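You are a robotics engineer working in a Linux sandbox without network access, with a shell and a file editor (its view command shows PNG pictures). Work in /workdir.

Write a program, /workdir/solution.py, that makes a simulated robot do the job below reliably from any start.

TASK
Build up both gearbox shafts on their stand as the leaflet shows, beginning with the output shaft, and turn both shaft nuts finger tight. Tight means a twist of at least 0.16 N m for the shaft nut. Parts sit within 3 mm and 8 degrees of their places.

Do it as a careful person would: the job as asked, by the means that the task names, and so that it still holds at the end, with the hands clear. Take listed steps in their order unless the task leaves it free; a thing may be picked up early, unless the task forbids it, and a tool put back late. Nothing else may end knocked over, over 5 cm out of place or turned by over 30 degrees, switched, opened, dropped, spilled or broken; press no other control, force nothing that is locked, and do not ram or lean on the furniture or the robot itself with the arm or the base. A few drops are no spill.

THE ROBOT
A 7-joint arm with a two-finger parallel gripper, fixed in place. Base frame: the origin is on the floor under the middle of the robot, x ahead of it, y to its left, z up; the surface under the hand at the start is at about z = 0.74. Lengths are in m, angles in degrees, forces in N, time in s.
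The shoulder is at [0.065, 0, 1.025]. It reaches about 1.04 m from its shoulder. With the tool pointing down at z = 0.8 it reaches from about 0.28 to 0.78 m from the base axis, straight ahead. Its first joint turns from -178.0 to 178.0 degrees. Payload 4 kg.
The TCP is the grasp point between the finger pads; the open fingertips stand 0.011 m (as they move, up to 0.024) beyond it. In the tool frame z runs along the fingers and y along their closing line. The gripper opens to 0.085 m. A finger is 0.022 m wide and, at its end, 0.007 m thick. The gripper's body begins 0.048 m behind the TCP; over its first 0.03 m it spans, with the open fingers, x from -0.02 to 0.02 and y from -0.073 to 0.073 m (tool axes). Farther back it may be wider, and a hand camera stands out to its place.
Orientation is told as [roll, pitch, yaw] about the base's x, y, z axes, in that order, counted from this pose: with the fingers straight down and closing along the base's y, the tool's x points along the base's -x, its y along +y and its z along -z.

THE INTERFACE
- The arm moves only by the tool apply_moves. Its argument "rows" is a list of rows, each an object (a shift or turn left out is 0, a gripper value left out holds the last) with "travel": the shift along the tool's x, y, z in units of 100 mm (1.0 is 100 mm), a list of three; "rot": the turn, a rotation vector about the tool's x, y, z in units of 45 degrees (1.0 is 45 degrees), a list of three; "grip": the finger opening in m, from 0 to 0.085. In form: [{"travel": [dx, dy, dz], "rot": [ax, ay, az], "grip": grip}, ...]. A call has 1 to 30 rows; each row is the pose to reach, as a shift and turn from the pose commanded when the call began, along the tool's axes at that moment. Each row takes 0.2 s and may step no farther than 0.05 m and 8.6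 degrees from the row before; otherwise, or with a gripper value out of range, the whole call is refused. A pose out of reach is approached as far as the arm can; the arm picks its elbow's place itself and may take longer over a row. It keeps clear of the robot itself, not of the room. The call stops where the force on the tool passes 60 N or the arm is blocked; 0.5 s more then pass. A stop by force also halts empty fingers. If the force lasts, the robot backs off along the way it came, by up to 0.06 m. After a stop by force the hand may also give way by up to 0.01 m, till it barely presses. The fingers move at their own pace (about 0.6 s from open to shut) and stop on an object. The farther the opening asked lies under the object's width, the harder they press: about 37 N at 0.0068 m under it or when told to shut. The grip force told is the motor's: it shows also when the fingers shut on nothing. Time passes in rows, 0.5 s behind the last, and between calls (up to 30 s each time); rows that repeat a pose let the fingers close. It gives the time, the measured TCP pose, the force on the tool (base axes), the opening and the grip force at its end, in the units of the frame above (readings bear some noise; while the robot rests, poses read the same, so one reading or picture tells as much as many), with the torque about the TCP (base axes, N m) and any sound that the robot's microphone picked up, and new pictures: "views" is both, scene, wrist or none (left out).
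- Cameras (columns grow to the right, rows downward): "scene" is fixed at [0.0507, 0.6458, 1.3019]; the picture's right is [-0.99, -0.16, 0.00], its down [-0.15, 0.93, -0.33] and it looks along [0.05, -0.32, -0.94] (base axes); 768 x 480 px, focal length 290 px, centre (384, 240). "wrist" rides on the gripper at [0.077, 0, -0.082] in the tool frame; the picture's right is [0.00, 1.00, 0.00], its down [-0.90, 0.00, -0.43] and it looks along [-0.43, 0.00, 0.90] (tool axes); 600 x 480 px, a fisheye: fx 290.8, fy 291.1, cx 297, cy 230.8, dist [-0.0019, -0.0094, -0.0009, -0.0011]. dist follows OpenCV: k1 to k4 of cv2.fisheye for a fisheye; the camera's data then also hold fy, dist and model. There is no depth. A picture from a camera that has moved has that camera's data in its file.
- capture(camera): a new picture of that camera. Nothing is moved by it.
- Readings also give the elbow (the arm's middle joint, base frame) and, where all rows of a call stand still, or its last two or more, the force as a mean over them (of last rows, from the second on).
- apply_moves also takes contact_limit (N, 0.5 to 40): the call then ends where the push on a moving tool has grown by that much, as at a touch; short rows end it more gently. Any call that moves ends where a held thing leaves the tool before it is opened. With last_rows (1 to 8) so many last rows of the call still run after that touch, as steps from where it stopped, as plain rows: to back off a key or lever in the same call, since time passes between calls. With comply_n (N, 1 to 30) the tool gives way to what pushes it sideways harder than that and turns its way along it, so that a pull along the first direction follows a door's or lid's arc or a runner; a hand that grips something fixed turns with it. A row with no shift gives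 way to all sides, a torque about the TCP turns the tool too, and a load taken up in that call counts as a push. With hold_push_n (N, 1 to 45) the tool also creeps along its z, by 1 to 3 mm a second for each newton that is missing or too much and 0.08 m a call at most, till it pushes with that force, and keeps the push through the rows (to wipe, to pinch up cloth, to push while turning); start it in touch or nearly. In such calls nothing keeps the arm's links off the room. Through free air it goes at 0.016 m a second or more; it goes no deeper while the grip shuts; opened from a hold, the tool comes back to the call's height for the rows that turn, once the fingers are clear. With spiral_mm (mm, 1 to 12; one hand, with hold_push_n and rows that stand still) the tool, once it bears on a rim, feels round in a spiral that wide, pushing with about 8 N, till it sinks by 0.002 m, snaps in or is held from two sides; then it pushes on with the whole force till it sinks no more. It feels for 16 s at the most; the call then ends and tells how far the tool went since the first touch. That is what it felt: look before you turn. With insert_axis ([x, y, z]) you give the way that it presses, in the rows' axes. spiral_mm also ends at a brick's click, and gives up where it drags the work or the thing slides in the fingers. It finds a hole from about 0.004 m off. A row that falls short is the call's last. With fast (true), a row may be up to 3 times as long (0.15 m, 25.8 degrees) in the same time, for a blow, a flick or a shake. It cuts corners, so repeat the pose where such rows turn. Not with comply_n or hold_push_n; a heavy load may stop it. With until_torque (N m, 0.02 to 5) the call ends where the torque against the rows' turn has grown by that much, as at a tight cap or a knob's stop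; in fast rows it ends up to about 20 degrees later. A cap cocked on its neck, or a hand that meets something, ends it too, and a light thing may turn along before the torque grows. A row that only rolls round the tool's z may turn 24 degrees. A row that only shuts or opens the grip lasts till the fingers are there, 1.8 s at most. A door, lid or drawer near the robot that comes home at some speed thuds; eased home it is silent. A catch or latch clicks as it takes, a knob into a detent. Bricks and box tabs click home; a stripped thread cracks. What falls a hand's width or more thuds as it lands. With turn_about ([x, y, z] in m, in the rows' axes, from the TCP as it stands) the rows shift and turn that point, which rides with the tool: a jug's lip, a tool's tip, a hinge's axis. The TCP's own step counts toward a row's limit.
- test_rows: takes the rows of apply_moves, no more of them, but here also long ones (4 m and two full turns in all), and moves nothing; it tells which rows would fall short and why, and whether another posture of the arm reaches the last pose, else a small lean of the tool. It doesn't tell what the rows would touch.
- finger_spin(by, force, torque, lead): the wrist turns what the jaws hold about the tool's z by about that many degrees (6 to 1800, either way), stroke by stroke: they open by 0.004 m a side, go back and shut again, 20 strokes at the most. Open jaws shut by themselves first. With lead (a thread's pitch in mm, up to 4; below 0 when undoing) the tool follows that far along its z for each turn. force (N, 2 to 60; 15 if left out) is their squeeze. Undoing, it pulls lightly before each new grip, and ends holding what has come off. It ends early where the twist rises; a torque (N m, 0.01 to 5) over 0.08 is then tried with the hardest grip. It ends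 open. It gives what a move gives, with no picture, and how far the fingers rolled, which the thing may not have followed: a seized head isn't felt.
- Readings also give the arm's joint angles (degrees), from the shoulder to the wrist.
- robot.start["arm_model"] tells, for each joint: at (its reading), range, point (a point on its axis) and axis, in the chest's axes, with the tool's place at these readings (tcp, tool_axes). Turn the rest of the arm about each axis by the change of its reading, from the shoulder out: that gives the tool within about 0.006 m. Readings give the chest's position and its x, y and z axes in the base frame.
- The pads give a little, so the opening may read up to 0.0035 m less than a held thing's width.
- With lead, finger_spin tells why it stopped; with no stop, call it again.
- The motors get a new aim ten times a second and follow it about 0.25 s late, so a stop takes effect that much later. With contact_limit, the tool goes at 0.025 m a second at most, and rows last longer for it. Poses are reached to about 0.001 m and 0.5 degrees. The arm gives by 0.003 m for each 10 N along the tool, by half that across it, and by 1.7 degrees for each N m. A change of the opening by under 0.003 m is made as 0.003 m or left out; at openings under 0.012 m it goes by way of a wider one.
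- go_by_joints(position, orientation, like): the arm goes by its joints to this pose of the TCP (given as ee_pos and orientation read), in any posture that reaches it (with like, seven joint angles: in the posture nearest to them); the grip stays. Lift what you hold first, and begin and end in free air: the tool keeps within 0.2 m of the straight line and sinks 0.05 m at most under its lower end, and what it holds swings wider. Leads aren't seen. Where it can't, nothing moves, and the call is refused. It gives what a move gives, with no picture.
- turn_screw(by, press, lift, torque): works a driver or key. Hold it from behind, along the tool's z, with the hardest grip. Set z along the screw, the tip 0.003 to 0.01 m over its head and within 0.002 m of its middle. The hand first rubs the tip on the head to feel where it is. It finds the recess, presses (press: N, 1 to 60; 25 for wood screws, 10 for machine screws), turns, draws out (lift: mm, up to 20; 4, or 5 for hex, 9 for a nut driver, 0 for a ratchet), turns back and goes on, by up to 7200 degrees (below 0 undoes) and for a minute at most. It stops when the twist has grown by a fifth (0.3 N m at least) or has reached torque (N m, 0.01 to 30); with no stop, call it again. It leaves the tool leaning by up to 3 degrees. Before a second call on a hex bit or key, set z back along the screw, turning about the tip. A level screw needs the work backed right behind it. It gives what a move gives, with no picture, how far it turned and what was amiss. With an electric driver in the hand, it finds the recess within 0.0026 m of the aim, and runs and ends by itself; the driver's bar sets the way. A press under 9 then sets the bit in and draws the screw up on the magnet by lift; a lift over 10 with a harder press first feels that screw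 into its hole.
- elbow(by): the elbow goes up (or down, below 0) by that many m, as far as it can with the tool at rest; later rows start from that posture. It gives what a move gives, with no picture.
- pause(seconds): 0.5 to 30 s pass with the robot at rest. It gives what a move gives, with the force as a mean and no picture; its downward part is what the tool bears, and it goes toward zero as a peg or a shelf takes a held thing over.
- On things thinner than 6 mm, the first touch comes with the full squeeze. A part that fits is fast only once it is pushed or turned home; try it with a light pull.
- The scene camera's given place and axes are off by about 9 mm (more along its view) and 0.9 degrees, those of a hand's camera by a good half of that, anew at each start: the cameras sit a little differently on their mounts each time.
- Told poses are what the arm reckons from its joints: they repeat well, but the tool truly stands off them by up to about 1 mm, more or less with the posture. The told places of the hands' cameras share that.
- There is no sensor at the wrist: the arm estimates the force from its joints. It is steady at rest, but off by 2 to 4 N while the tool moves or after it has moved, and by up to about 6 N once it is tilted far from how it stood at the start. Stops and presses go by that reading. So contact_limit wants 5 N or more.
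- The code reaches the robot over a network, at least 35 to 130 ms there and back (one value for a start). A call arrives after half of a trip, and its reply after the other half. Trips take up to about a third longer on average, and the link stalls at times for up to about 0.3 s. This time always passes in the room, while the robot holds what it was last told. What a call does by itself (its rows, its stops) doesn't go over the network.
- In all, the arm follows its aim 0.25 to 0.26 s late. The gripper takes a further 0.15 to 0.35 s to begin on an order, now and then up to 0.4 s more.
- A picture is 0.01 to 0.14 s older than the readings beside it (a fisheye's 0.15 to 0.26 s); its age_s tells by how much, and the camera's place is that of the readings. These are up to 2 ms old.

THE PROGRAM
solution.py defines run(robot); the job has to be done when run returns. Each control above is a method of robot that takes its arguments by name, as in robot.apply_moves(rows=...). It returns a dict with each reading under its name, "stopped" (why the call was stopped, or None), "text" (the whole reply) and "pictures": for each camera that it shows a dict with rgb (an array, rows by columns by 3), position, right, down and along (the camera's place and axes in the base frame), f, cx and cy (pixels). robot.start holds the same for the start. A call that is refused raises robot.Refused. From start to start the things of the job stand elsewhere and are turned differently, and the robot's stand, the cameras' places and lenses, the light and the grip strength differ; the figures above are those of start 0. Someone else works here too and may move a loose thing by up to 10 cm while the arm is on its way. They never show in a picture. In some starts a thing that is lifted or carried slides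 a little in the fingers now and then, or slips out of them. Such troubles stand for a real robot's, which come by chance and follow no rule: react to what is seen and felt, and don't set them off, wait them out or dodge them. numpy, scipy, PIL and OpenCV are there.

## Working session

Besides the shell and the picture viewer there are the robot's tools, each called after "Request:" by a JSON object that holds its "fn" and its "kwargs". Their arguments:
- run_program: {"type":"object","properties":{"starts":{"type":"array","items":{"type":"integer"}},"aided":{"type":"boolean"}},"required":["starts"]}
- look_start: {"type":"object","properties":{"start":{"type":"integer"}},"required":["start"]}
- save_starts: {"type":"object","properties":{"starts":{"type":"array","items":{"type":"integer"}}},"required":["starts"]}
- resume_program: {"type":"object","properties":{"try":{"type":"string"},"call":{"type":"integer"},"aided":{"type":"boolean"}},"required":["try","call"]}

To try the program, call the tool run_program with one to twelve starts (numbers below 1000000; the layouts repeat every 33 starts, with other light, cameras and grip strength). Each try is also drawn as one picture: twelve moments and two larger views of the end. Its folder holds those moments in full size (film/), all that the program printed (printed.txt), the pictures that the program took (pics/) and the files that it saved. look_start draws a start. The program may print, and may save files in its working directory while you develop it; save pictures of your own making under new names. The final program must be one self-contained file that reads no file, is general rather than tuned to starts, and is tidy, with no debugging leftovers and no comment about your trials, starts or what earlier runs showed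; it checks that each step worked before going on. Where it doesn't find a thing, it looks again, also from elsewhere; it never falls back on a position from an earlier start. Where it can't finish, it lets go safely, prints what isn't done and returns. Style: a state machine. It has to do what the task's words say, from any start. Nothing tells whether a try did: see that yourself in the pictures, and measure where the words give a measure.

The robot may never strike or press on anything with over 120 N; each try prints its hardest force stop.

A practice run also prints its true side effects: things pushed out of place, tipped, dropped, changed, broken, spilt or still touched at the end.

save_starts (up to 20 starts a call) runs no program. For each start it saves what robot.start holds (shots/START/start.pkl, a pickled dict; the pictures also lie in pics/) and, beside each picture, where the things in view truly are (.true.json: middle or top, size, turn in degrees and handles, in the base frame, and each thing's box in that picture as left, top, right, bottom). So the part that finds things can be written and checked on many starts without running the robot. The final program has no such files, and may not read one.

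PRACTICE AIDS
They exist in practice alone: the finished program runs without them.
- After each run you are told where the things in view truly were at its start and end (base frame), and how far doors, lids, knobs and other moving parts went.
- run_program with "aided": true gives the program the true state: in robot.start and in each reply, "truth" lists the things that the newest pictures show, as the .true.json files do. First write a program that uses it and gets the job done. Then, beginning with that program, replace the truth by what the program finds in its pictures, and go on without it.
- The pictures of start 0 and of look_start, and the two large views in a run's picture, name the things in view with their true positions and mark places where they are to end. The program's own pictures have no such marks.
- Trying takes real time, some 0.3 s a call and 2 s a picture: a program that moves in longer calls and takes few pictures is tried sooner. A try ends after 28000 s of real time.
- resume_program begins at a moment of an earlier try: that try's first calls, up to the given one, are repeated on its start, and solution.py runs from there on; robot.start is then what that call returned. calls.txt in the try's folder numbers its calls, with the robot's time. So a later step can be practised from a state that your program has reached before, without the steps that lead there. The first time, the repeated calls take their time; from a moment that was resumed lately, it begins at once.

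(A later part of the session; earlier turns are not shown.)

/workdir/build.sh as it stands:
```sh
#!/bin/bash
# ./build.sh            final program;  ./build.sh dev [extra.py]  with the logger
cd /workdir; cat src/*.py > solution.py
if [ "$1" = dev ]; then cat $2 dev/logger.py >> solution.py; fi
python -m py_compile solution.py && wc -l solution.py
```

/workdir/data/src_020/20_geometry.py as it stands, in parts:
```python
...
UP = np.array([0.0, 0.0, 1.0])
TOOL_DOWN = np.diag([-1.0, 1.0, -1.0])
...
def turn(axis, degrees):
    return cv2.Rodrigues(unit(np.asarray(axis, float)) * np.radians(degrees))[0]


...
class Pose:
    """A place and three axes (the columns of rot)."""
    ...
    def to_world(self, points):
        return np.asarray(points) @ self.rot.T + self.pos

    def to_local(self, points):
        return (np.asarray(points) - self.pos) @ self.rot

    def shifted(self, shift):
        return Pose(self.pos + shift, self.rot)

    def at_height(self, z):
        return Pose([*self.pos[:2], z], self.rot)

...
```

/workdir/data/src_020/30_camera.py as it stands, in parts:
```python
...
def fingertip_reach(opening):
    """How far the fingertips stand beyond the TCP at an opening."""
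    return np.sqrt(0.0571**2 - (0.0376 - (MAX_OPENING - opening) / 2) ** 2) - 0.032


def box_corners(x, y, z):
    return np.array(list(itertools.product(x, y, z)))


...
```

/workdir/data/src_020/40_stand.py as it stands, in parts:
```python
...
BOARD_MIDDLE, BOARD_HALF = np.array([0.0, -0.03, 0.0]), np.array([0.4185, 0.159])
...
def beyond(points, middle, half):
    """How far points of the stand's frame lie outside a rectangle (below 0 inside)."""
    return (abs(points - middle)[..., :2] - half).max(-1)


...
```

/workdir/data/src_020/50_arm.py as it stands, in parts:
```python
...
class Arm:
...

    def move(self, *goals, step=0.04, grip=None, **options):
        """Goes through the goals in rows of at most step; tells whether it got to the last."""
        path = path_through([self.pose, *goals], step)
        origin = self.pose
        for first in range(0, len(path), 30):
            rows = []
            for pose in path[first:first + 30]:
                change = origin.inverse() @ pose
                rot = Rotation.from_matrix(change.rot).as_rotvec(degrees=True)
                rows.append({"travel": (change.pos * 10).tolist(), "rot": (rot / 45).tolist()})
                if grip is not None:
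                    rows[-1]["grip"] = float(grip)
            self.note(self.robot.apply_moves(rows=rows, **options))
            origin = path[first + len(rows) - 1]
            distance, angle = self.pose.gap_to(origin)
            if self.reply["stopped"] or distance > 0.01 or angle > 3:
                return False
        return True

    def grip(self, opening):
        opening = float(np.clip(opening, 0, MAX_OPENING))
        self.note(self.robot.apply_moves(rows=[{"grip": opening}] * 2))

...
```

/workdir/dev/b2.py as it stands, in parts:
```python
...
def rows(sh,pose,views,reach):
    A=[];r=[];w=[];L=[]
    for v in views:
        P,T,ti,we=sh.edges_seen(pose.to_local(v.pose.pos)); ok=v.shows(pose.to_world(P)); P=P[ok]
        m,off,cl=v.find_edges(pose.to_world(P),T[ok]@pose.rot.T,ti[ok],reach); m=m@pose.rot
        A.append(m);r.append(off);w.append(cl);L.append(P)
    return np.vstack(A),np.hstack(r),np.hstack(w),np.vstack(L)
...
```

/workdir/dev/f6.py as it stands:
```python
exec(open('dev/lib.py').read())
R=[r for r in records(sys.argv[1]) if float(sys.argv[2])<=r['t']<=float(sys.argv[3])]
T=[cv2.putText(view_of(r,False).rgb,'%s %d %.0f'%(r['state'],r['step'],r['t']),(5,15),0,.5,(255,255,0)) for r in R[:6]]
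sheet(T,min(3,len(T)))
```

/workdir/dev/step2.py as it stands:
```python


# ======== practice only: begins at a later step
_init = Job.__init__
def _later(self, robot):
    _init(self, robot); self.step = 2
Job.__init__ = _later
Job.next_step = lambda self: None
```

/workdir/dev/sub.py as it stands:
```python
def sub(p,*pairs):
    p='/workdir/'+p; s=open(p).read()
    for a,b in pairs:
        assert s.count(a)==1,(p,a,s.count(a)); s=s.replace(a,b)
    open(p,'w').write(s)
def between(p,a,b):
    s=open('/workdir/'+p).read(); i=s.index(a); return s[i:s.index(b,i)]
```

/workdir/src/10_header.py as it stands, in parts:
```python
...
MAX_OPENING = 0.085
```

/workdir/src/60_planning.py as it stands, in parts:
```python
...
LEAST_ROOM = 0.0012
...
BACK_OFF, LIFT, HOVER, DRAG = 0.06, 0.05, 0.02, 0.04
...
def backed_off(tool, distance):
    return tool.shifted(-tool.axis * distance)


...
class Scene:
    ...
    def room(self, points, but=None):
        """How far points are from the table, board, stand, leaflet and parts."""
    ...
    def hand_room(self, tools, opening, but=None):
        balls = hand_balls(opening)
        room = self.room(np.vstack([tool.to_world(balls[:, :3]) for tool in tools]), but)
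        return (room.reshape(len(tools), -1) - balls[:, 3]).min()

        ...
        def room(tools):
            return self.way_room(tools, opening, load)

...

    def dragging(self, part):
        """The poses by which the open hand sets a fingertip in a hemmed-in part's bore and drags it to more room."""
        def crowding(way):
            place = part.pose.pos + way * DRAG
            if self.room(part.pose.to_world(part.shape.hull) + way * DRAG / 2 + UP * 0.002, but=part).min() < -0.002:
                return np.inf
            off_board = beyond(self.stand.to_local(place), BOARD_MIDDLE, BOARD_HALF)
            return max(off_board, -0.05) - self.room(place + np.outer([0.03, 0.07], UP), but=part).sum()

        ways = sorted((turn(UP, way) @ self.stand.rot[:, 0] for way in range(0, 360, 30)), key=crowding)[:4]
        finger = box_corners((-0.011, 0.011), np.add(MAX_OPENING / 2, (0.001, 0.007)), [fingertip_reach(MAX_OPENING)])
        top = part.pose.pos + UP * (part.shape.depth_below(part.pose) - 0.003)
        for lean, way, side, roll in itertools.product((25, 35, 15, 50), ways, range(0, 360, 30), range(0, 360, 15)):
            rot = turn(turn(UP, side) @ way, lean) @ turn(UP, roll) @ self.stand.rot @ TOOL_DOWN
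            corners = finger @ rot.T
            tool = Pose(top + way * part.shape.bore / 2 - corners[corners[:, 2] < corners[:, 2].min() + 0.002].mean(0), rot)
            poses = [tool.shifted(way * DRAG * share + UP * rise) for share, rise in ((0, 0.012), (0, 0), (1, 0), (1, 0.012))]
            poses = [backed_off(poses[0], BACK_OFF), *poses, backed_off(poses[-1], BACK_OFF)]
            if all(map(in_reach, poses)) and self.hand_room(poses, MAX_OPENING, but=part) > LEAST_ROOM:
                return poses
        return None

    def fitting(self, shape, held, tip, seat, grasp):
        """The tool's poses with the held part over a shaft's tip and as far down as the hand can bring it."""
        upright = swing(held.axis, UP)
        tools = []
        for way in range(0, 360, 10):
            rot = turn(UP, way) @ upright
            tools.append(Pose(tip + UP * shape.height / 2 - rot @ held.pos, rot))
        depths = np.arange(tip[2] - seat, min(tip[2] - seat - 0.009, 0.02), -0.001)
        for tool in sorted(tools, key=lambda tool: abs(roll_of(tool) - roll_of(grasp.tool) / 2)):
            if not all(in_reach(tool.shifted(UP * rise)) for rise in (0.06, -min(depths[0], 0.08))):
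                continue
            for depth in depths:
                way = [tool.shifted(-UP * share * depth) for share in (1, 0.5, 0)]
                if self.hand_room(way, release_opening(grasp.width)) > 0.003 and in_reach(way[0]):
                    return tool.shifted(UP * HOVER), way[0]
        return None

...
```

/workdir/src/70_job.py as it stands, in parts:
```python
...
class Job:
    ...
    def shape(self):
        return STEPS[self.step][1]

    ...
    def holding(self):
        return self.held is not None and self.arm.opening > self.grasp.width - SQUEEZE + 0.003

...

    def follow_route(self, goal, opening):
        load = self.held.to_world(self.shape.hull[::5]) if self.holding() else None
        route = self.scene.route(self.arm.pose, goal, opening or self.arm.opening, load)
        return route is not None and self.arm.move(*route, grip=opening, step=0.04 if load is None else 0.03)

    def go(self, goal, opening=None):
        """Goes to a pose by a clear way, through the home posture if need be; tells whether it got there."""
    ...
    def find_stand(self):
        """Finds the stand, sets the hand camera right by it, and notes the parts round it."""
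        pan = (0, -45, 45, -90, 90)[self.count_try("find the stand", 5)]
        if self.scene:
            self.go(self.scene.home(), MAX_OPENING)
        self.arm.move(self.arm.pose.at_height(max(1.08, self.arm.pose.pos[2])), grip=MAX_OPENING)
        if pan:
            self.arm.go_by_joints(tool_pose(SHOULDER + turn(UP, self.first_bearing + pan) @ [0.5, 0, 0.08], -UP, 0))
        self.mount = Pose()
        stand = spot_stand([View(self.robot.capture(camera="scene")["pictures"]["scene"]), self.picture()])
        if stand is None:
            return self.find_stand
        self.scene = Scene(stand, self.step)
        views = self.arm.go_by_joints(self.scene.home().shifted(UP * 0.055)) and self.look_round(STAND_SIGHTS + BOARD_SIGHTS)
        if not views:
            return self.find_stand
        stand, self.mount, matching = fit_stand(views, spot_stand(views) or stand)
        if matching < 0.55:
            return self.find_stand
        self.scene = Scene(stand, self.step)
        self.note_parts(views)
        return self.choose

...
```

```bash
cd /workdir && ./build.sh && N=9 python dev/sum.py 023 | cut -c1-170
```

```text
1501 solution.py
== 023_start44 t 1303 j3 77 drops 9 surveys 9 touches 0 cpu 342.
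 8 inspect ball b t1036 -> drag
 8 drag ball b t1056 -> inspect
 8 inspect ball b t1063 -> inspect
 8 inspect ball b t1077 -> drag
 8 drag ball b t1101 -> inspect
 8 inspect ball b t1115 -> inspect
 8 inspect ball b t1135 -> drag
 8 drag ball b t1156 -> inspect
 8 inspect ball b t1164 -> inspect
== 023_start45 t 2254 j3 64 drops 20 surveys 20 touches 0 cpu 379.
 2 inspect green t355 [0.49 0.4592 0.7769] tilt 19 s21.7 c1.68 e0.26 skew 8 lean 11 roll 37 grip 8.7 -> pick
 2 pick green t368 dw 17.8 -> inspect
 7 pick orange t814 dw 1.0 -> carry
16 inspect ball b t1924 -> drag
16 drag ball b t1945 -> inspect
== 023_start46 t 2632 j3 77 drops 25 surveys 25 touches 1 cpu 446.
 2 pick green t290 dw 18.1 -> inspect
 2 inspect green t296 -> inspect
 2 inspect green t393 [0.6317 0.3404 0.7698] tilt 180 s75.9 c2.71 e0.56 skew 150 lean 30 roll 85 grip 14.0 -> pick
 2 carry green t406 -> set_down
 2 set_down green t416 -> inspect
 2 inspect green t423 [0.6013 0.4395 0.7937] tilt 90 s15.4 c2.09 e0.36 skew 90 lean 15 roll -44 grip 9.0 -> pick
 9 inspect shaft t1331 -> drag
 * drag  contact_limit t 1345.7 z 0.8017 F [0.2, 0.1, -1.2] w 0.0852 row 7: changed by was asked; the commanded pose n {'row 7': "touch; the commanded pose now lies on th
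 9 drag shaft t1350 -> inspect
== 023_start68 t 798 j3 73 drops 5 surveys 11 touches 0 cpu 227.
 3 survey baulk t439 missing 1 -> choose
 4 survey synchr t533 missing 1 -> choose
 5 survey baulk t600 missing 1 -> choose
 5 survey baulk t640 missing 1 -> choose
 5 survey baulk t675 missing 1 -> choose
 5 survey baulk t719 missing 1 -> choose
 5 survey baulk t756 missing 1 -> choose
 5 survey baulk t798 missing 1 -> choose
== 023_start69 t 860 j3 84 drops 5 surveys 11 touches 0 cpu 253.
 2 survey green t361 missing 2 -> choose
 3 survey baulk t481 missing 1 -> choose
 4 survey synchr t591 missing 1 -> choose
 5 survey baulk t656 missing 1 -> choose
 5 survey baulk t696 missing 1 -> choose
 5 survey baulk t734 missing 1 -> choose
 5 survey baulk t779 missing 1 -> choose
 5 survey baulk t819 missing 1 -> choose
 5 survey baulk t860 missing 1 -> choose
== 023_start70 t 2191 j3 76 drops 18 surveys 18 touches 3 cpu 325.
 6 inspect needle t822 [0.3713 0.5538 0.7677] tilt 90 s8.1 c1.74 e0.37 skew 60 lean 30 roll 72 grip 24.0 -> pick
 9 inspect shaft t1117 [0.4802 0.3379 0.7796] tilt 92 s5.4 c2.64 e0.53 skew 90 lean 30 roll -84 grip 14.0 -> pick
12 aim spacer t1571 moved 4.3 0 fit [ 1.5 -0.6 -4. ] c2.39 e0.61 true [0.4 0.2 0. ] tilt 0 -> carry
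 * thread  hold_push_n,spiral_mm,insert_axis t 1588.1 z 0.8329 F [0.2, 0.2, -0.5] w 0.034 row 5: it sank and bears again, or is held from t {'the tool went since the firs
 * thread  hold_push_n,spiral_mm,insert_axis t 1783.7 z 0.8654 F [-0.6, -1.2, -0.1] w 0.0333 row 5: it sank and bears again, or is held from t {'the tool went since the f
== 023_start71 t 2553 j3 73 drops 23 surveys 24 touches 1 cpu 466.
 7 pick orange t1032 dw 1.1 -> carry
 * inspect go_by_joints t 1107.5 z 1.0794 F [-0.2, 0.3, -1.7] w 0.085 
 9 inspect shaft t1149 [0.7035 0.3081 0.7561] tilt 43 s15.6 c2.76 e0.68 skew 45 lean 20 roll -3 grip 14.0 -> pick
 9 inspect shaft t1289 [0.4308 0.2834 0.7672] tilt 90 s7.7 c2.56 e0.53 skew 110 lean 20 roll -169 grip 14.0 -> pick
10 survey ball b t1577 missing 1 -> choose
11 aim yellow t1754 moved 7.1 0 fit [1.5 0.5 7. ] c2.02 e0.60 true [0.6 0.2 7.9] tilt 2 -> carry
 * check_seat  t 1795.0 z 0.922 F [1.5, -0.7, -1.5] w 0.0823 row 2: the force on the tool passed its limit at {'row 2': 'the force on the tool passed its limit at 60 N (t
 * check_seat go_by_joints t 1799.0 z 1.0805 F [1.8, 0.7, -2.0] w 0.048 
16 inspect ball b t2282 [0.3703 0.5148 0.778 ] tilt 90 s9.7 c2.64 e0.33 skew 60 lean 30 roll 82 grip 15.0 -> pick
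== 023_start72 t 2202 j3 75 drops 19 surveys 25 touches 0 cpu 395.
 0 aim ball b t180 moved 3.0 9 fit [ 1.8 -0.3 -2.3] c2.43 e0.57 true [ 2.4 0.4 -2.6] tilt 10 -> carry
 7 pick orange t1086 dw 1.1 -> carry
 8 survey ball b t1162 missing 1 -> choose
 9 survey shaft t1247 missing 1 -> choose
10 survey ball b t1466 missing 1 -> choose
11 survey yellow t1574 missing 1 -> choose
12 survey spacer t1675 missing 1 -> choose
13 survey red ri t1772 missing 1 -> choose
13 inspect red ri t1785 [0.2332 0.3018 0.7777] tilt 90 s6.5 c1.72 e0.34 skew 60 lean 30 roll 3 grip 18.0 -> pick
```

```bash
cd /workdir && grep -n -A16 "11 inspect" data/runs/023_start71.log | tail -22 | cut -c1-330; awk '$2>1780 && $2<1802' runs/023_start71/calls.txt; python dev/f6.py 023_start71 1753 1812
```

```text
181-11 carry      yellow t1671 j3 -19  -> carry
182-11 carry      yellow t1671 j3 -19  -> recover
183-11 recover    yellow t1675 j3 -19 at [ 0.0907 -0.0108  0.1918] -> check_seat
184-11 check_seat yellow t1689 j3 -36  UNSEEN true [ 30.  -96.5 -37.2] 0 UNSEEN true [ 30.  -96.5 -37.2] 0 UNSEEN true [ 30.  -96.5 -37.2] 0 -> survey
185-11 survey     yellow t1721 j3 -32 missing 0 -> choose
186:11 inspect    yellow t1740 j3 -36 [0.5212 0.2355 0.7611] tilt 0 s22.3 c2.19 e0.62 skew 0 lean 0 roll 2 grip 16.2 -> pick
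187-11 pick       yellow t1751 j3 -20 dw -1.3 -> carry
188-11 carry      yellow t1753 j3 -27  -> aim
189-11 aim        yellow t1754 j3 -27 moved 7.1 0 fit [1.5 0.5 7. ] c2.02 e0.60 true [0.6 0.2 7.9] tilt 2 -> carry
190-11 carry      yellow t1756 j3 -25  -> aim
191-11 aim        yellow t1757 j3 -25 moved 0.3 0 fit [-0.3 -0.  -0.2] c2.01 e0.61 true [-1.7 -0.4  0.6] tilt 2 -> thread
192-11 thread     yellow t1762 j3 -24  -> release
193-11 release    yellow t1766 j3 -27  -> check_seat
194-11 check_seat yellow t1769 j3 -23  off [ 0.1 -0.1  0.4] tilt 0 c2.09 e0.59 true [ 0.  -0.5 -0.1] 0 -> next_step
195-12 inspect    spacer t1776 j3 -19 [0.5915 0.1385 0.7601] tilt 0 s14.3 c2.53 e0.54 skew 0 lean 0 roll -1 grip 14.4 -> pick
196-12 pick       spacer t1786 j3 -18 dw -0.7 -> carry
197-12 carry      spacer t1790 j3 -26  -> carry
198-12 carry      spacer t1790 j3 -26  -> recover
199-12 recover    spacer t1794 j3 -26 at [ 0.0916 -0.0068  0.1917] -> check_seat
200-   * check_seat apply_moves  t 1795.0 z 0.922 F [1.5, -0.7, -1.5] w 0.0823 stopped in row 2: the force on the tool passed its limit at  {'stopped in row 2': 'the force on the tool passed its limit at 60 N (the readings are from after the stop); the commanded pose is now the measured one'} 
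201-   * check_seat go_by_joints  t 1799.0 z 1.0805 F [1.8, 0.7, -2.0] w 0.048   
202-12 check_seat spacer t1813 j3 -17  UNSEEN true [ 53.  -85.5 -55. ] 180 UNSEEN true [ 53.  -85.5 -55. ] 180 UNSEEN true [ 53.  -85.5 -55. ] 180 -> survey
881 1782.1 s apply_moves
882 1784.3 s apply_moves
883 1785.8 s apply_moves
884 1788.7 s apply_moves
885 1790.0 s apply_moves
886 1791.4 s apply_moves
887 1794.0 s pause
888 1795.0 s apply_moves
889 1796.9 s apply_moves
890 1799.0 s go_by_joints
891 1801.0 s apply_moves
```

View /workdir/pics/m.png

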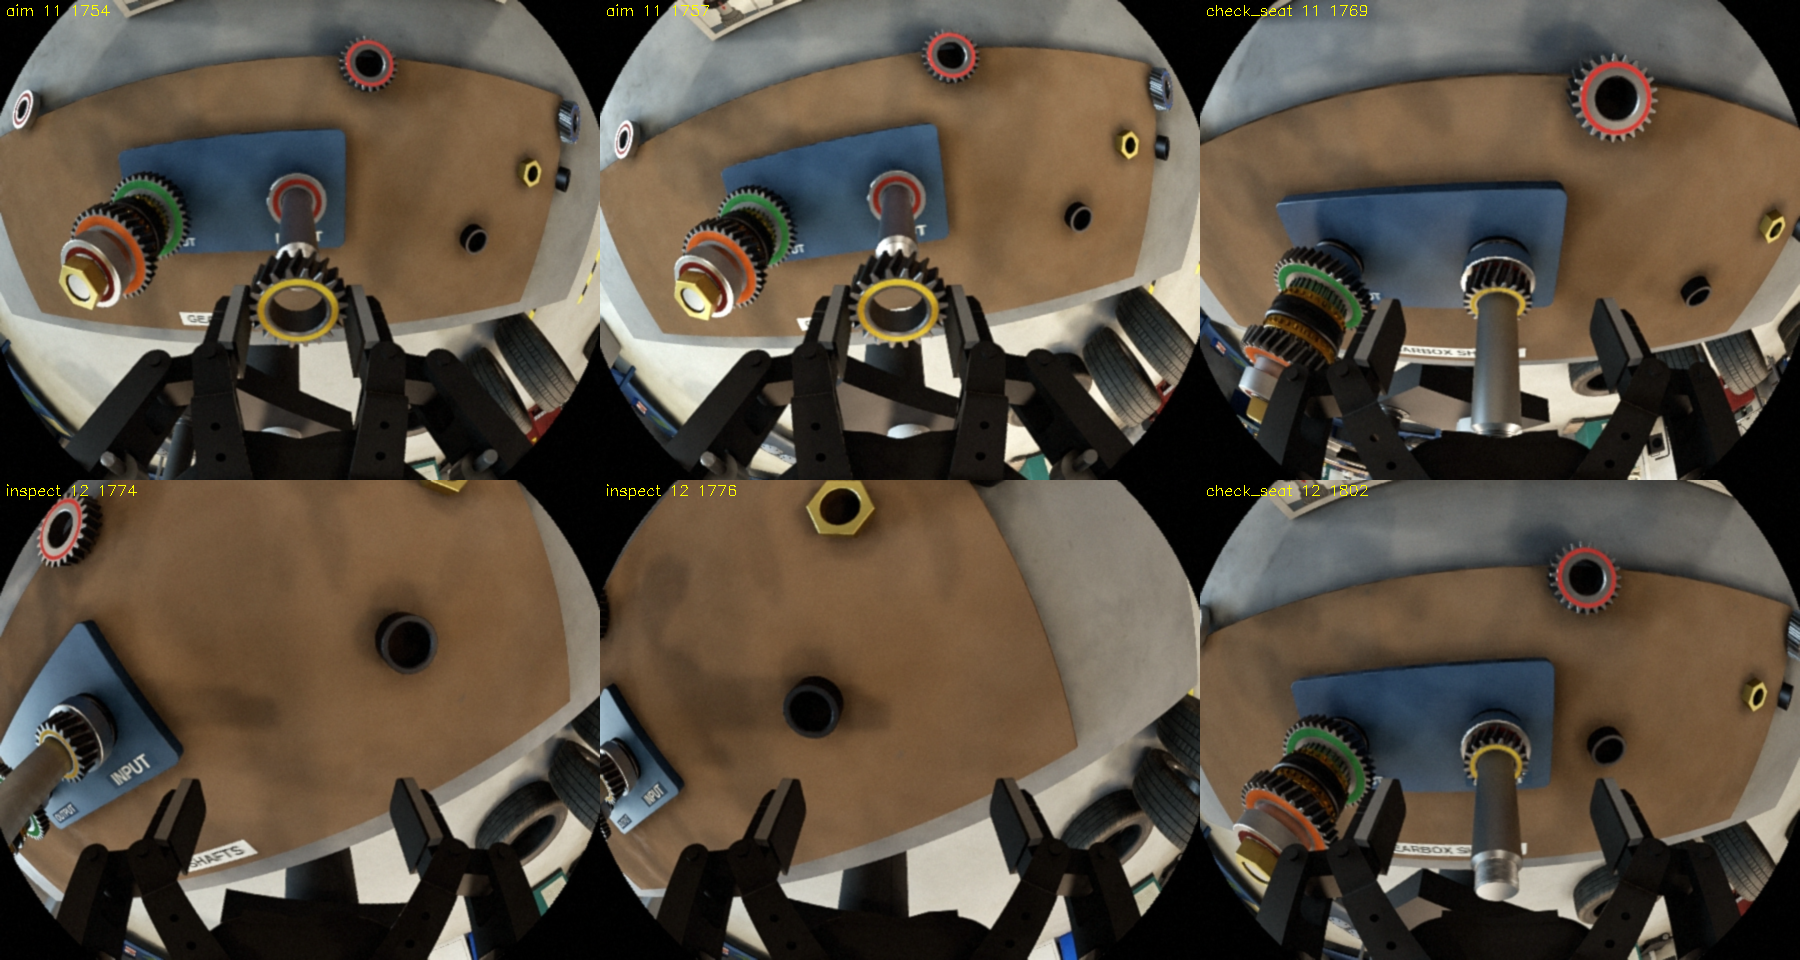

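```bash
cd /workdir && python - <<'E'
exec(open('dev/sub.py').read())
sub('src/70_job.py',(between('src/70_job.py','    def follow_route(','    def go('),'''    def set_fingers(self, opening):
        if opening and abs(opening - self.arm.opening) > 0.002:
            self.arm.grip(opening)

    def follow_route(self, goal, opening):
        """The fingers move only while the hand rests: before the way if they have the room, or else after it."""
        if opening and self.scene.hand_room([self.arm.pose], opening) > 0.004:
            self.set_fingers(opening)
        load = self.held.to_world(self.shape.hull[::5]) if self.holding() else None
        route = self.scene.route(self.arm.pose, goal, self.arm.opening, load)
        if route is None or not self.arm.move(*route, step=0.04 if load is None else 0.03):
            return False
        self.set_fingers(opening)
        return True

'''),
("        self.arm.move(self.arm.pose.at_height(max(1.08, self.arm.pose.pos[2])), grip=MAX_OPENING)\n","        self.arm.move(self.arm.pose.at_height(max(1.08, self.arm.pose.pos[2])))\n"))
sub('src/50_arm.py',("step=0.04, grip=None, **options","step=0.04, **options"),("""                if grip is not None:
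                    rows[-1]["grip"] = float(grip)
""",""))
E
grep -n "grip=" src/*.py; grep -n -A14 -m1 " 8 survey" data/runs/023_start44.log | cut -c1-150; python dev/f5.py 023_start44 8 60 | grep inspect | awk 'NR%4==0' | cut -c1-250; python dev/f6.py 023_start44 1025 1080
```

```text
116: 8 survey     ball b t1010 j3 -44 missing 0 -> choose
117- 8 inspect    ball b t1036 j3 -20  -> drag
118- 8 drag       ball b t1056 j3 3  -> inspect
119- 8 inspect    ball b t1063 j3 -18  -> inspect
120- 8 inspect    ball b t1077 j3 -40  -> drag
121- 8 drag       ball b t1101 j3 -3  -> inspect
122- 8 inspect    ball b t1115 j3 -46  -> inspect
123- 8 inspect    ball b t1135 j3 -28  -> drag
124- 8 drag       ball b t1156 j3 -5  -> inspect
125- 8 inspect    ball b t1164 j3 -26  -> inspect
126- 8 inspect    ball b t1179 j3 -47  -> drag
127- 8 drag       ball b t1202 j3 -12  -> inspect
128- 8 inspect    ball b t1216 j3 -53  -> inspect
129- 8 inspect    ball b t1236 j3 -39  -> drag
130- 8 drag       ball b t1256 j3 -14  -> inspect
inspect 1036.3 [(array([-0.067,  0.   ,  0.029]), 0), (array([-0.365,  0.109,  0.007]), 0), (array([ 0.225, -0.131,  0.007]), 0), (array([0.026, 0.024, 0.023]), 173)]
inspect 1076.8 [(array([-0.067,  0.   ,  0.029]), 0), (array([-0.365,  0.109,  0.007]), 0), (array([ 0.225, -0.131,  0.007]), 0), (array([0.026, 0.024, 0.023]), 173)]
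inspect 1135.3 [(array([-0.067,  0.   ,  0.029]), 0), (array([-0.365,  0.109,  0.007]), 0), (array([ 0.225, -0.131,  0.007]), 0), (array([0.026, 0.024, 0.023]), 173)]
inspect 1179.2 [(array([-0.067,  0.   ,  0.029]), 0), (array([-0.365,  0.109,  0.007]), 0), (array([ 0.225, -0.131,  0.007]), 0), (array([0.026, 0.024, 0.023]), 173)]
inspect 1236.2 [(array([-0.067,  0.   ,  0.029]), 0), (array([-0.365,  0.109,  0.007]), 0), (array([ 0.225, -0.131,  0.007]), 0), (array([0.026, 0.024, 0.023]), 173)]
inspect 1278.2 [(array([-0.067,  0.   ,  0.029]), 0), (array([-0.365,  0.109,  0.007]), 0), (array([ 0.225, -0.131,  0.007]), 0), (array([0.026, 0.024, 0.023]), 173)]
```

View /workdir/pics/m.png

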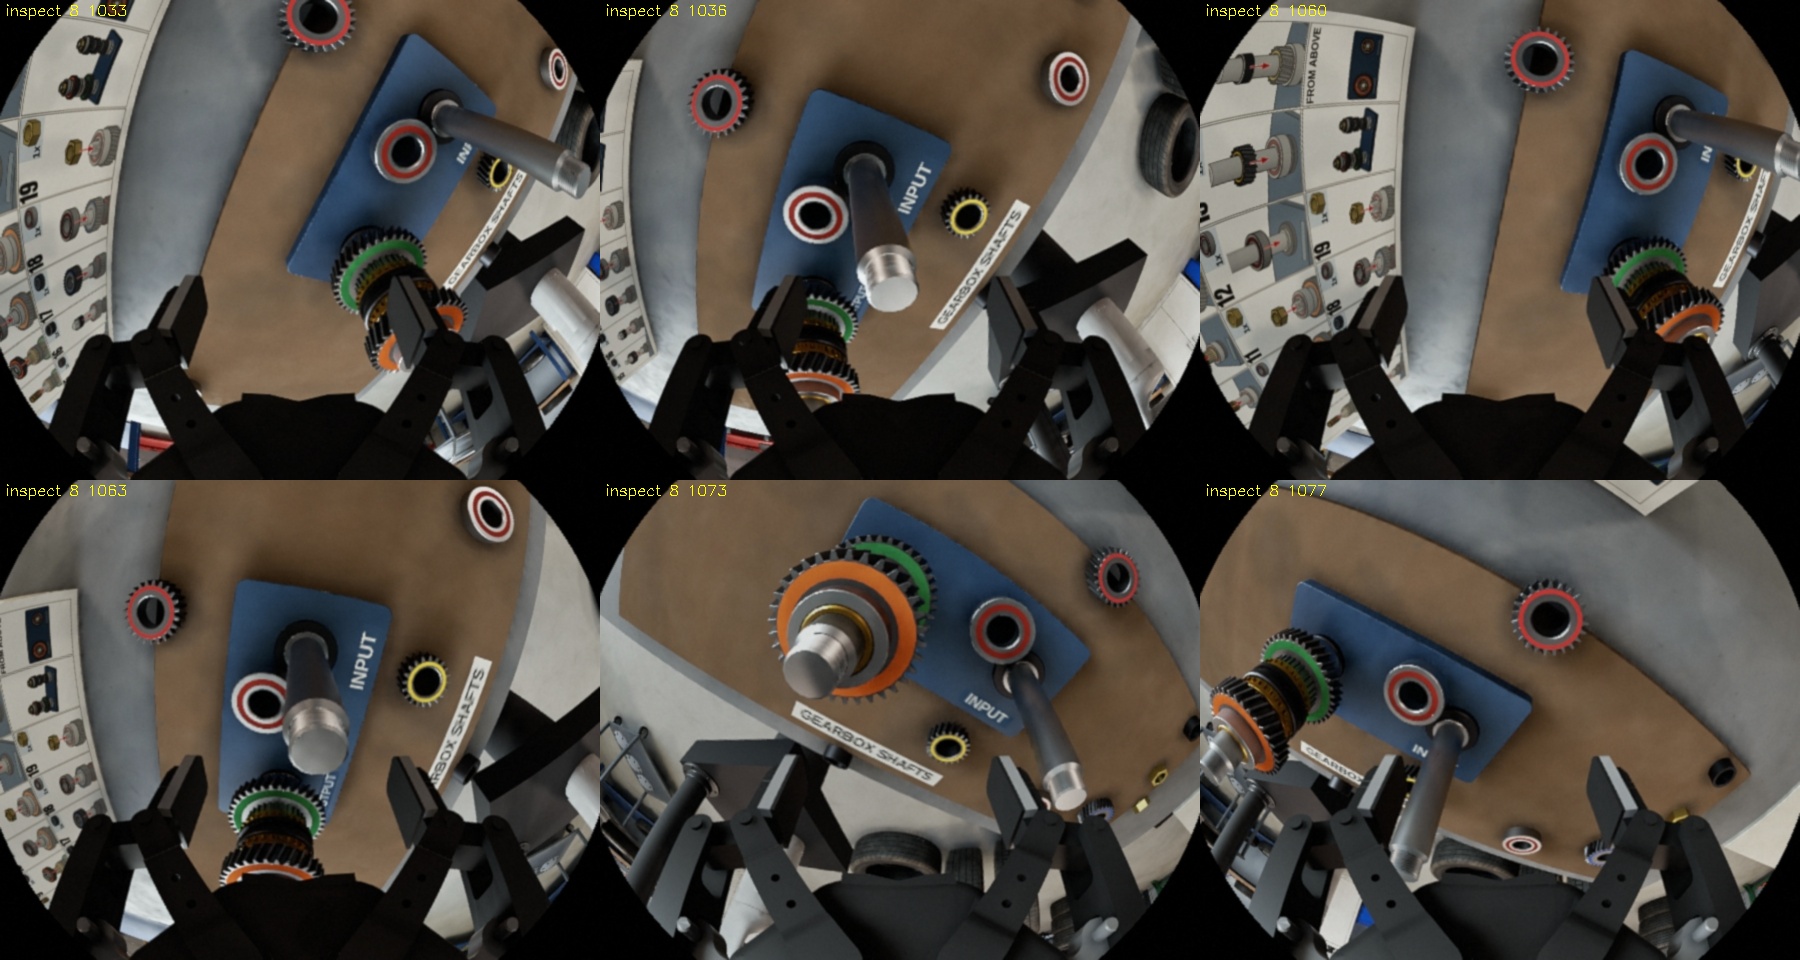

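```bash
cd /workdir && python - <<'E'
exec(open('dev/sub.py').read())
sub('src/60_planning.py',(between('src/60_planning.py','    def dragging(','    def fitting('),'''    def dragging(self, part):
        """The poses by which the open hand sets a fingertip in a hemmed-in part's bore and drags it to more room."""
        middle, hull = part.pose.pos, part.pose.to_world(part.shape.hull)

        def crowding(way):
            place = middle + way * DRAG
            if self.room(hull + way * DRAG / 2 + UP * 0.002, but=part).min() < -0.002:
                return np.inf
            off_board = beyond(self.stand.to_local(place), BOARD_MIDDLE, BOARD_HALF)
            return max(off_board, -0.05) - self.room(place + np.outer([0.03, 0.07], UP), but=part).sum()

        def hold(way):
            rim = hull[np.argsort(np.linalg.norm((hull - middle - way * part.shape.bore)[:, :2], axis=1))[:15]]
            return (middle + way * part.shape.bore / 2) * [1, 1, 0] + UP * (rim[:, 2].max() - 0.004)

        ways = sorted((turn(UP, way) @ self.stand.rot[:, 0] for way in range(0, 360, 30)), key=crowding)[:4]
        finger = box_corners((-0.011, 0.011), np.add(MAX_OPENING / 2, (0.001, 0.007)), [fingertip_reach(MAX_OPENING)])
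        options = itertools.product((25, 35, 15, 50), zip(ways, map(hold, ways)), range(0, 360, 30), range(0, 360, 15))
        for lean, (way, place), side, roll in options:
            rot = turn(turn(UP, side) @ way, lean) @ turn(UP, roll) @ self.stand.rot @ TOOL_DOWN
            corners = finger @ rot.T
            tool = Pose(place - corners[corners[:, 2] < corners[:, 2].min() + 0.002].mean(0), rot)
            poses = [tool.shifted(way * DRAG * share + UP * rise) for share, rise in ((0, 0.016), (0, 0), (1, 0), (1, 0.016))]
            poses = [backed_off(poses[0], BACK_OFF), *poses, backed_off(poses[-1], BACK_OFF)]
            if all(map(in_reach, poses)) and self.hand_room(poses, MAX_OPENING, but=part) > LEAST_ROOM:
                return poses
        return None

'''))
E
sed 's/self.step = 2/self.step = 8/' dev/step2.py > dev/step8.py; ./build.sh dev dev/step8.py; awk '$2>1007 && $2<1012' runs/023_start44/calls.txt
```

```text
1591 solution.py
511 1009.2 s apply_moves
512 1010.3 s pause
513 1010.4 s capture
```

Request:
{"fn": "resume_program", "kwargs": {"try": "023_start44", "call": 513, "aided": true}}

```text
start 44: the program ran to its end; ended at 1228 s after 103 calls; force stops 0; side effects: shafts ring1 was dropped, not set down; shafts bush1 was dropped, not set down; shafts bush0 was dropped, not set down; shafts bearing3 was dropped, not set down; shafts bearing0 was dropped, not set down; picture: runs/024_start44/film.png
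truly, at the start (base frame, m): ball bearing middle [0.459, 0.529, 0.756], turned -160.0 degrees; needle bush middle [0.237, 0.634, 0.77], turned 21.0 degrees; green ringed gear middle [0.335, 0.6, 0.77], turned -126.0 degrees; baulk ring middle [-0.021, 0.541, 0.753], turned 166.0 degrees; synchro hub middle [0.181, 0.378, 0.764], turned -69.0 degrees; baulk ring middle [0.068, 0.622, 0.756], turned -41.0 degrees; needle bush middle [0.305, 0.695, 0.755], turned 139.0 degrees; orange ringed gear middle [0.175, 0.568, 0.77], turned 5.0 degrees; ball bearing middle [0.194, 0.702, 0.759], turned -92.0 degrees; ball bearing middle [0.504, 0.146, 0.759], turned -1.0 degrees; yellow ringed pinion middle [0.396, 0.268, 0.761], turned 32.0 degrees; spacer sleeve middle [0.265, 0.247, 0.755], turned -78.0 degrees; red ringed pinion middle [0.554, 0.435, 0.761], turned 166.0 degrees; spacer sleeve middle [0.75, 0.253, 0.76], turned 22.0 degrees; blue ringed pinion middle [0.621, 0.104, 0.761], turned 18.0 degrees; ball bearing middle [0.605, 0.295, 0.759], turned 25.0 degrees
truly, at the end (base frame, m): green ringed gear middle [0.357, 0.432, 0.807], turned -139.0 degrees; orange ringed gear middle [0.358, 0.431, 0.867], turned -12.0 degrees; ball bearing middle [0.194, 0.702, 0.759], turned -92.0 degrees; ball bearing middle [0.504, 0.146, 0.759], turned -1.0 degrees; yellow ringed pinion middle [0.396, 0.268, 0.761], turned 32.0 degrees; spacer sleeve middle [0.265, 0.247, 0.755], turned -78.0 degrees; red ringed pinion middle [0.554, 0.435, 0.761], turned 166.0 degrees; spacer sleeve middle [0.75, 0.253, 0.76], turned 22.0 degrees; blue ringed pinion middle [0.622, 0.104, 0.761], turned 18.0 degrees; ball bearing middle [0.357, 0.431, 0.893], turned -18.0 degrees;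 shaft nut middle [0.723, 0.092, 0.755], turned -166.0 degrees; shaft nut middle [0.717, 0.17, 0.759], turned -135.0 degrees; shaft stand middle [0.41, 0.389, 0.832], turned -39.0 degrees; brown kit board middle [0.392, 0.365, 0.746], turned -39.0 degrees; gearbox shaft set leaflet middle [0.52, 0.707, 0.873], turned -37.0 degrees
Both shafts are built up and their nuts are tight.
```

```bash
cd /workdir && cut -c1-170 runs/024_start44/log.txt; python dev/sum.py 024 > /dev/null; grep -E "^ 9 |^   \* drag" data/runs/023_start46.log | cut -c1-130 | head -16
```

```text
   * find_stand go_by_joints  t 1016.4 z 1.0803 F [1.5, -2.2, -0.5] w 0.0851   
 8 find_stand ball b t1052 j3 -21 missing 0 -> choose
 8 inspect    ball b t1080 j3 -3  -> drag
 8 drag       ball b t1103 j3 18  -> inspect
 8 inspect    ball b t1117 j3 -29  -> inspect
 8 inspect    ball b t1130 j3 -9 [0.451 0.397 0.772] tilt 0 s34.6 c2.61 e0.66 skew 16 lean 16 roll 5 grip 10.5 -> pick
 8 pick       ball b t1145 j3 -22 dw -0.8 -> carry
   * carry apply_moves  t 1146.0 z 0.9353 F [-0.9, -0.6, 0.7] w 0.0422 stopped in row 4: SLIP {'stopped in row 4': 'the held thing left the tool; the commanded pose is no
 8 carry      ball b t1146 j3 -22  -> carry
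 8 carry      ball b t1146 j3 -22  -> recover
 8 recover    ball b t1150 j3 -22 at [0.0267 0.0428 0.1831] -> survey
 8 survey     ball b t1175 j3 -37 missing 0 -> choose
 8 inspect    ball b t1197 j3 -52 [0.4564 0.403  0.7717] tilt 0 s36.9 c2.70 e0.65 skew 16 lean 16 roll 6 grip 10.5 -> pick
 8 pick       ball b t1212 j3 -32 dw -1.2 -> carry
 8 carry      ball b t1214 j3 -36  -> aim
 8 aim        ball b t1216 j3 -36 moved 0.9 0 fit [-0.6  0.1 -0.6] c1.84 e0.56 true [-0.4  0.2 -0.2] tilt 180 -> thread
 8 thread     ball b t1219 j3 -36  -> release
 8 release    ball b t1222 j3 -36  -> check_seat
 8 check_seat ball b t1226 j3 -39  off [ 0.1 -0.2  1. ] tilt 0 c1.98 e0.59 true [-0.3 -0.6 -0. ] 180 -> <lambda>
cpu 54.758233772
 9 inspect    shaft  t1271 j3 -50 [ 0.6151 -0.1238  0.7587] tilt 0 s15.2 c2.69 e0.69 skew 0 lean 0 roll 24 grip 11.2 -> pick
 9 pick       shaft  t1280 j3 -50 dw 0.0 -> carry
 9 carry      shaft  t1285 j3 -58  -> carry
 9 carry      shaft  t1285 j3 -58  -> recover
 9 recover    shaft  t1289 j3 -58 at [0.0388 0.0187 0.1997] -> survey
 9 survey     shaft  t1311 j3 -59 missing 0 -> choose
 9 inspect    shaft  t1331 j3 -68  -> drag
   * drag apply_moves contact_limit t 1345.7 z 0.8017 F [0.2, 0.1, -1.2] w 0.0852 stopped in row 7: changed by was asked; the comm
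 9 drag       shaft  t1350 j3 -58  -> inspect
 9 inspect    shaft  t1356 j3 -48  -> inspect
 9 inspect    shaft  t1372 j3 -66 [0.5976 0.1308 0.7684] tilt 19 s5.7 c2.05 e0.66 skew 8 lean 27 roll -39 grip 6.1 -> pick
 9 pick       shaft  t1386 j3 -60 dw 4.3 -> carry
 9 carry      shaft  t1388 j3 -65  -> carry
 9 carry      shaft  t1388 j3 -65  -> recover
 9 recover    shaft  t1392 j3 -65 at [-0.0028  0.0225  0.1871] -> survey
 9 survey     shaft  t1420 j3 -75 missing 0 -> choose
```

```bash
cd /workdir && ./build.sh && cp solution.py data/final_025.py && cp -r src data/src_025 && grep -n -i -E "truth|open\(|pickle|inject|log\(.*file|trial|start [0-9]" solution.py; awk 'length>132' solution.py | wc -l
```

```text
1515 solution.py
1
```

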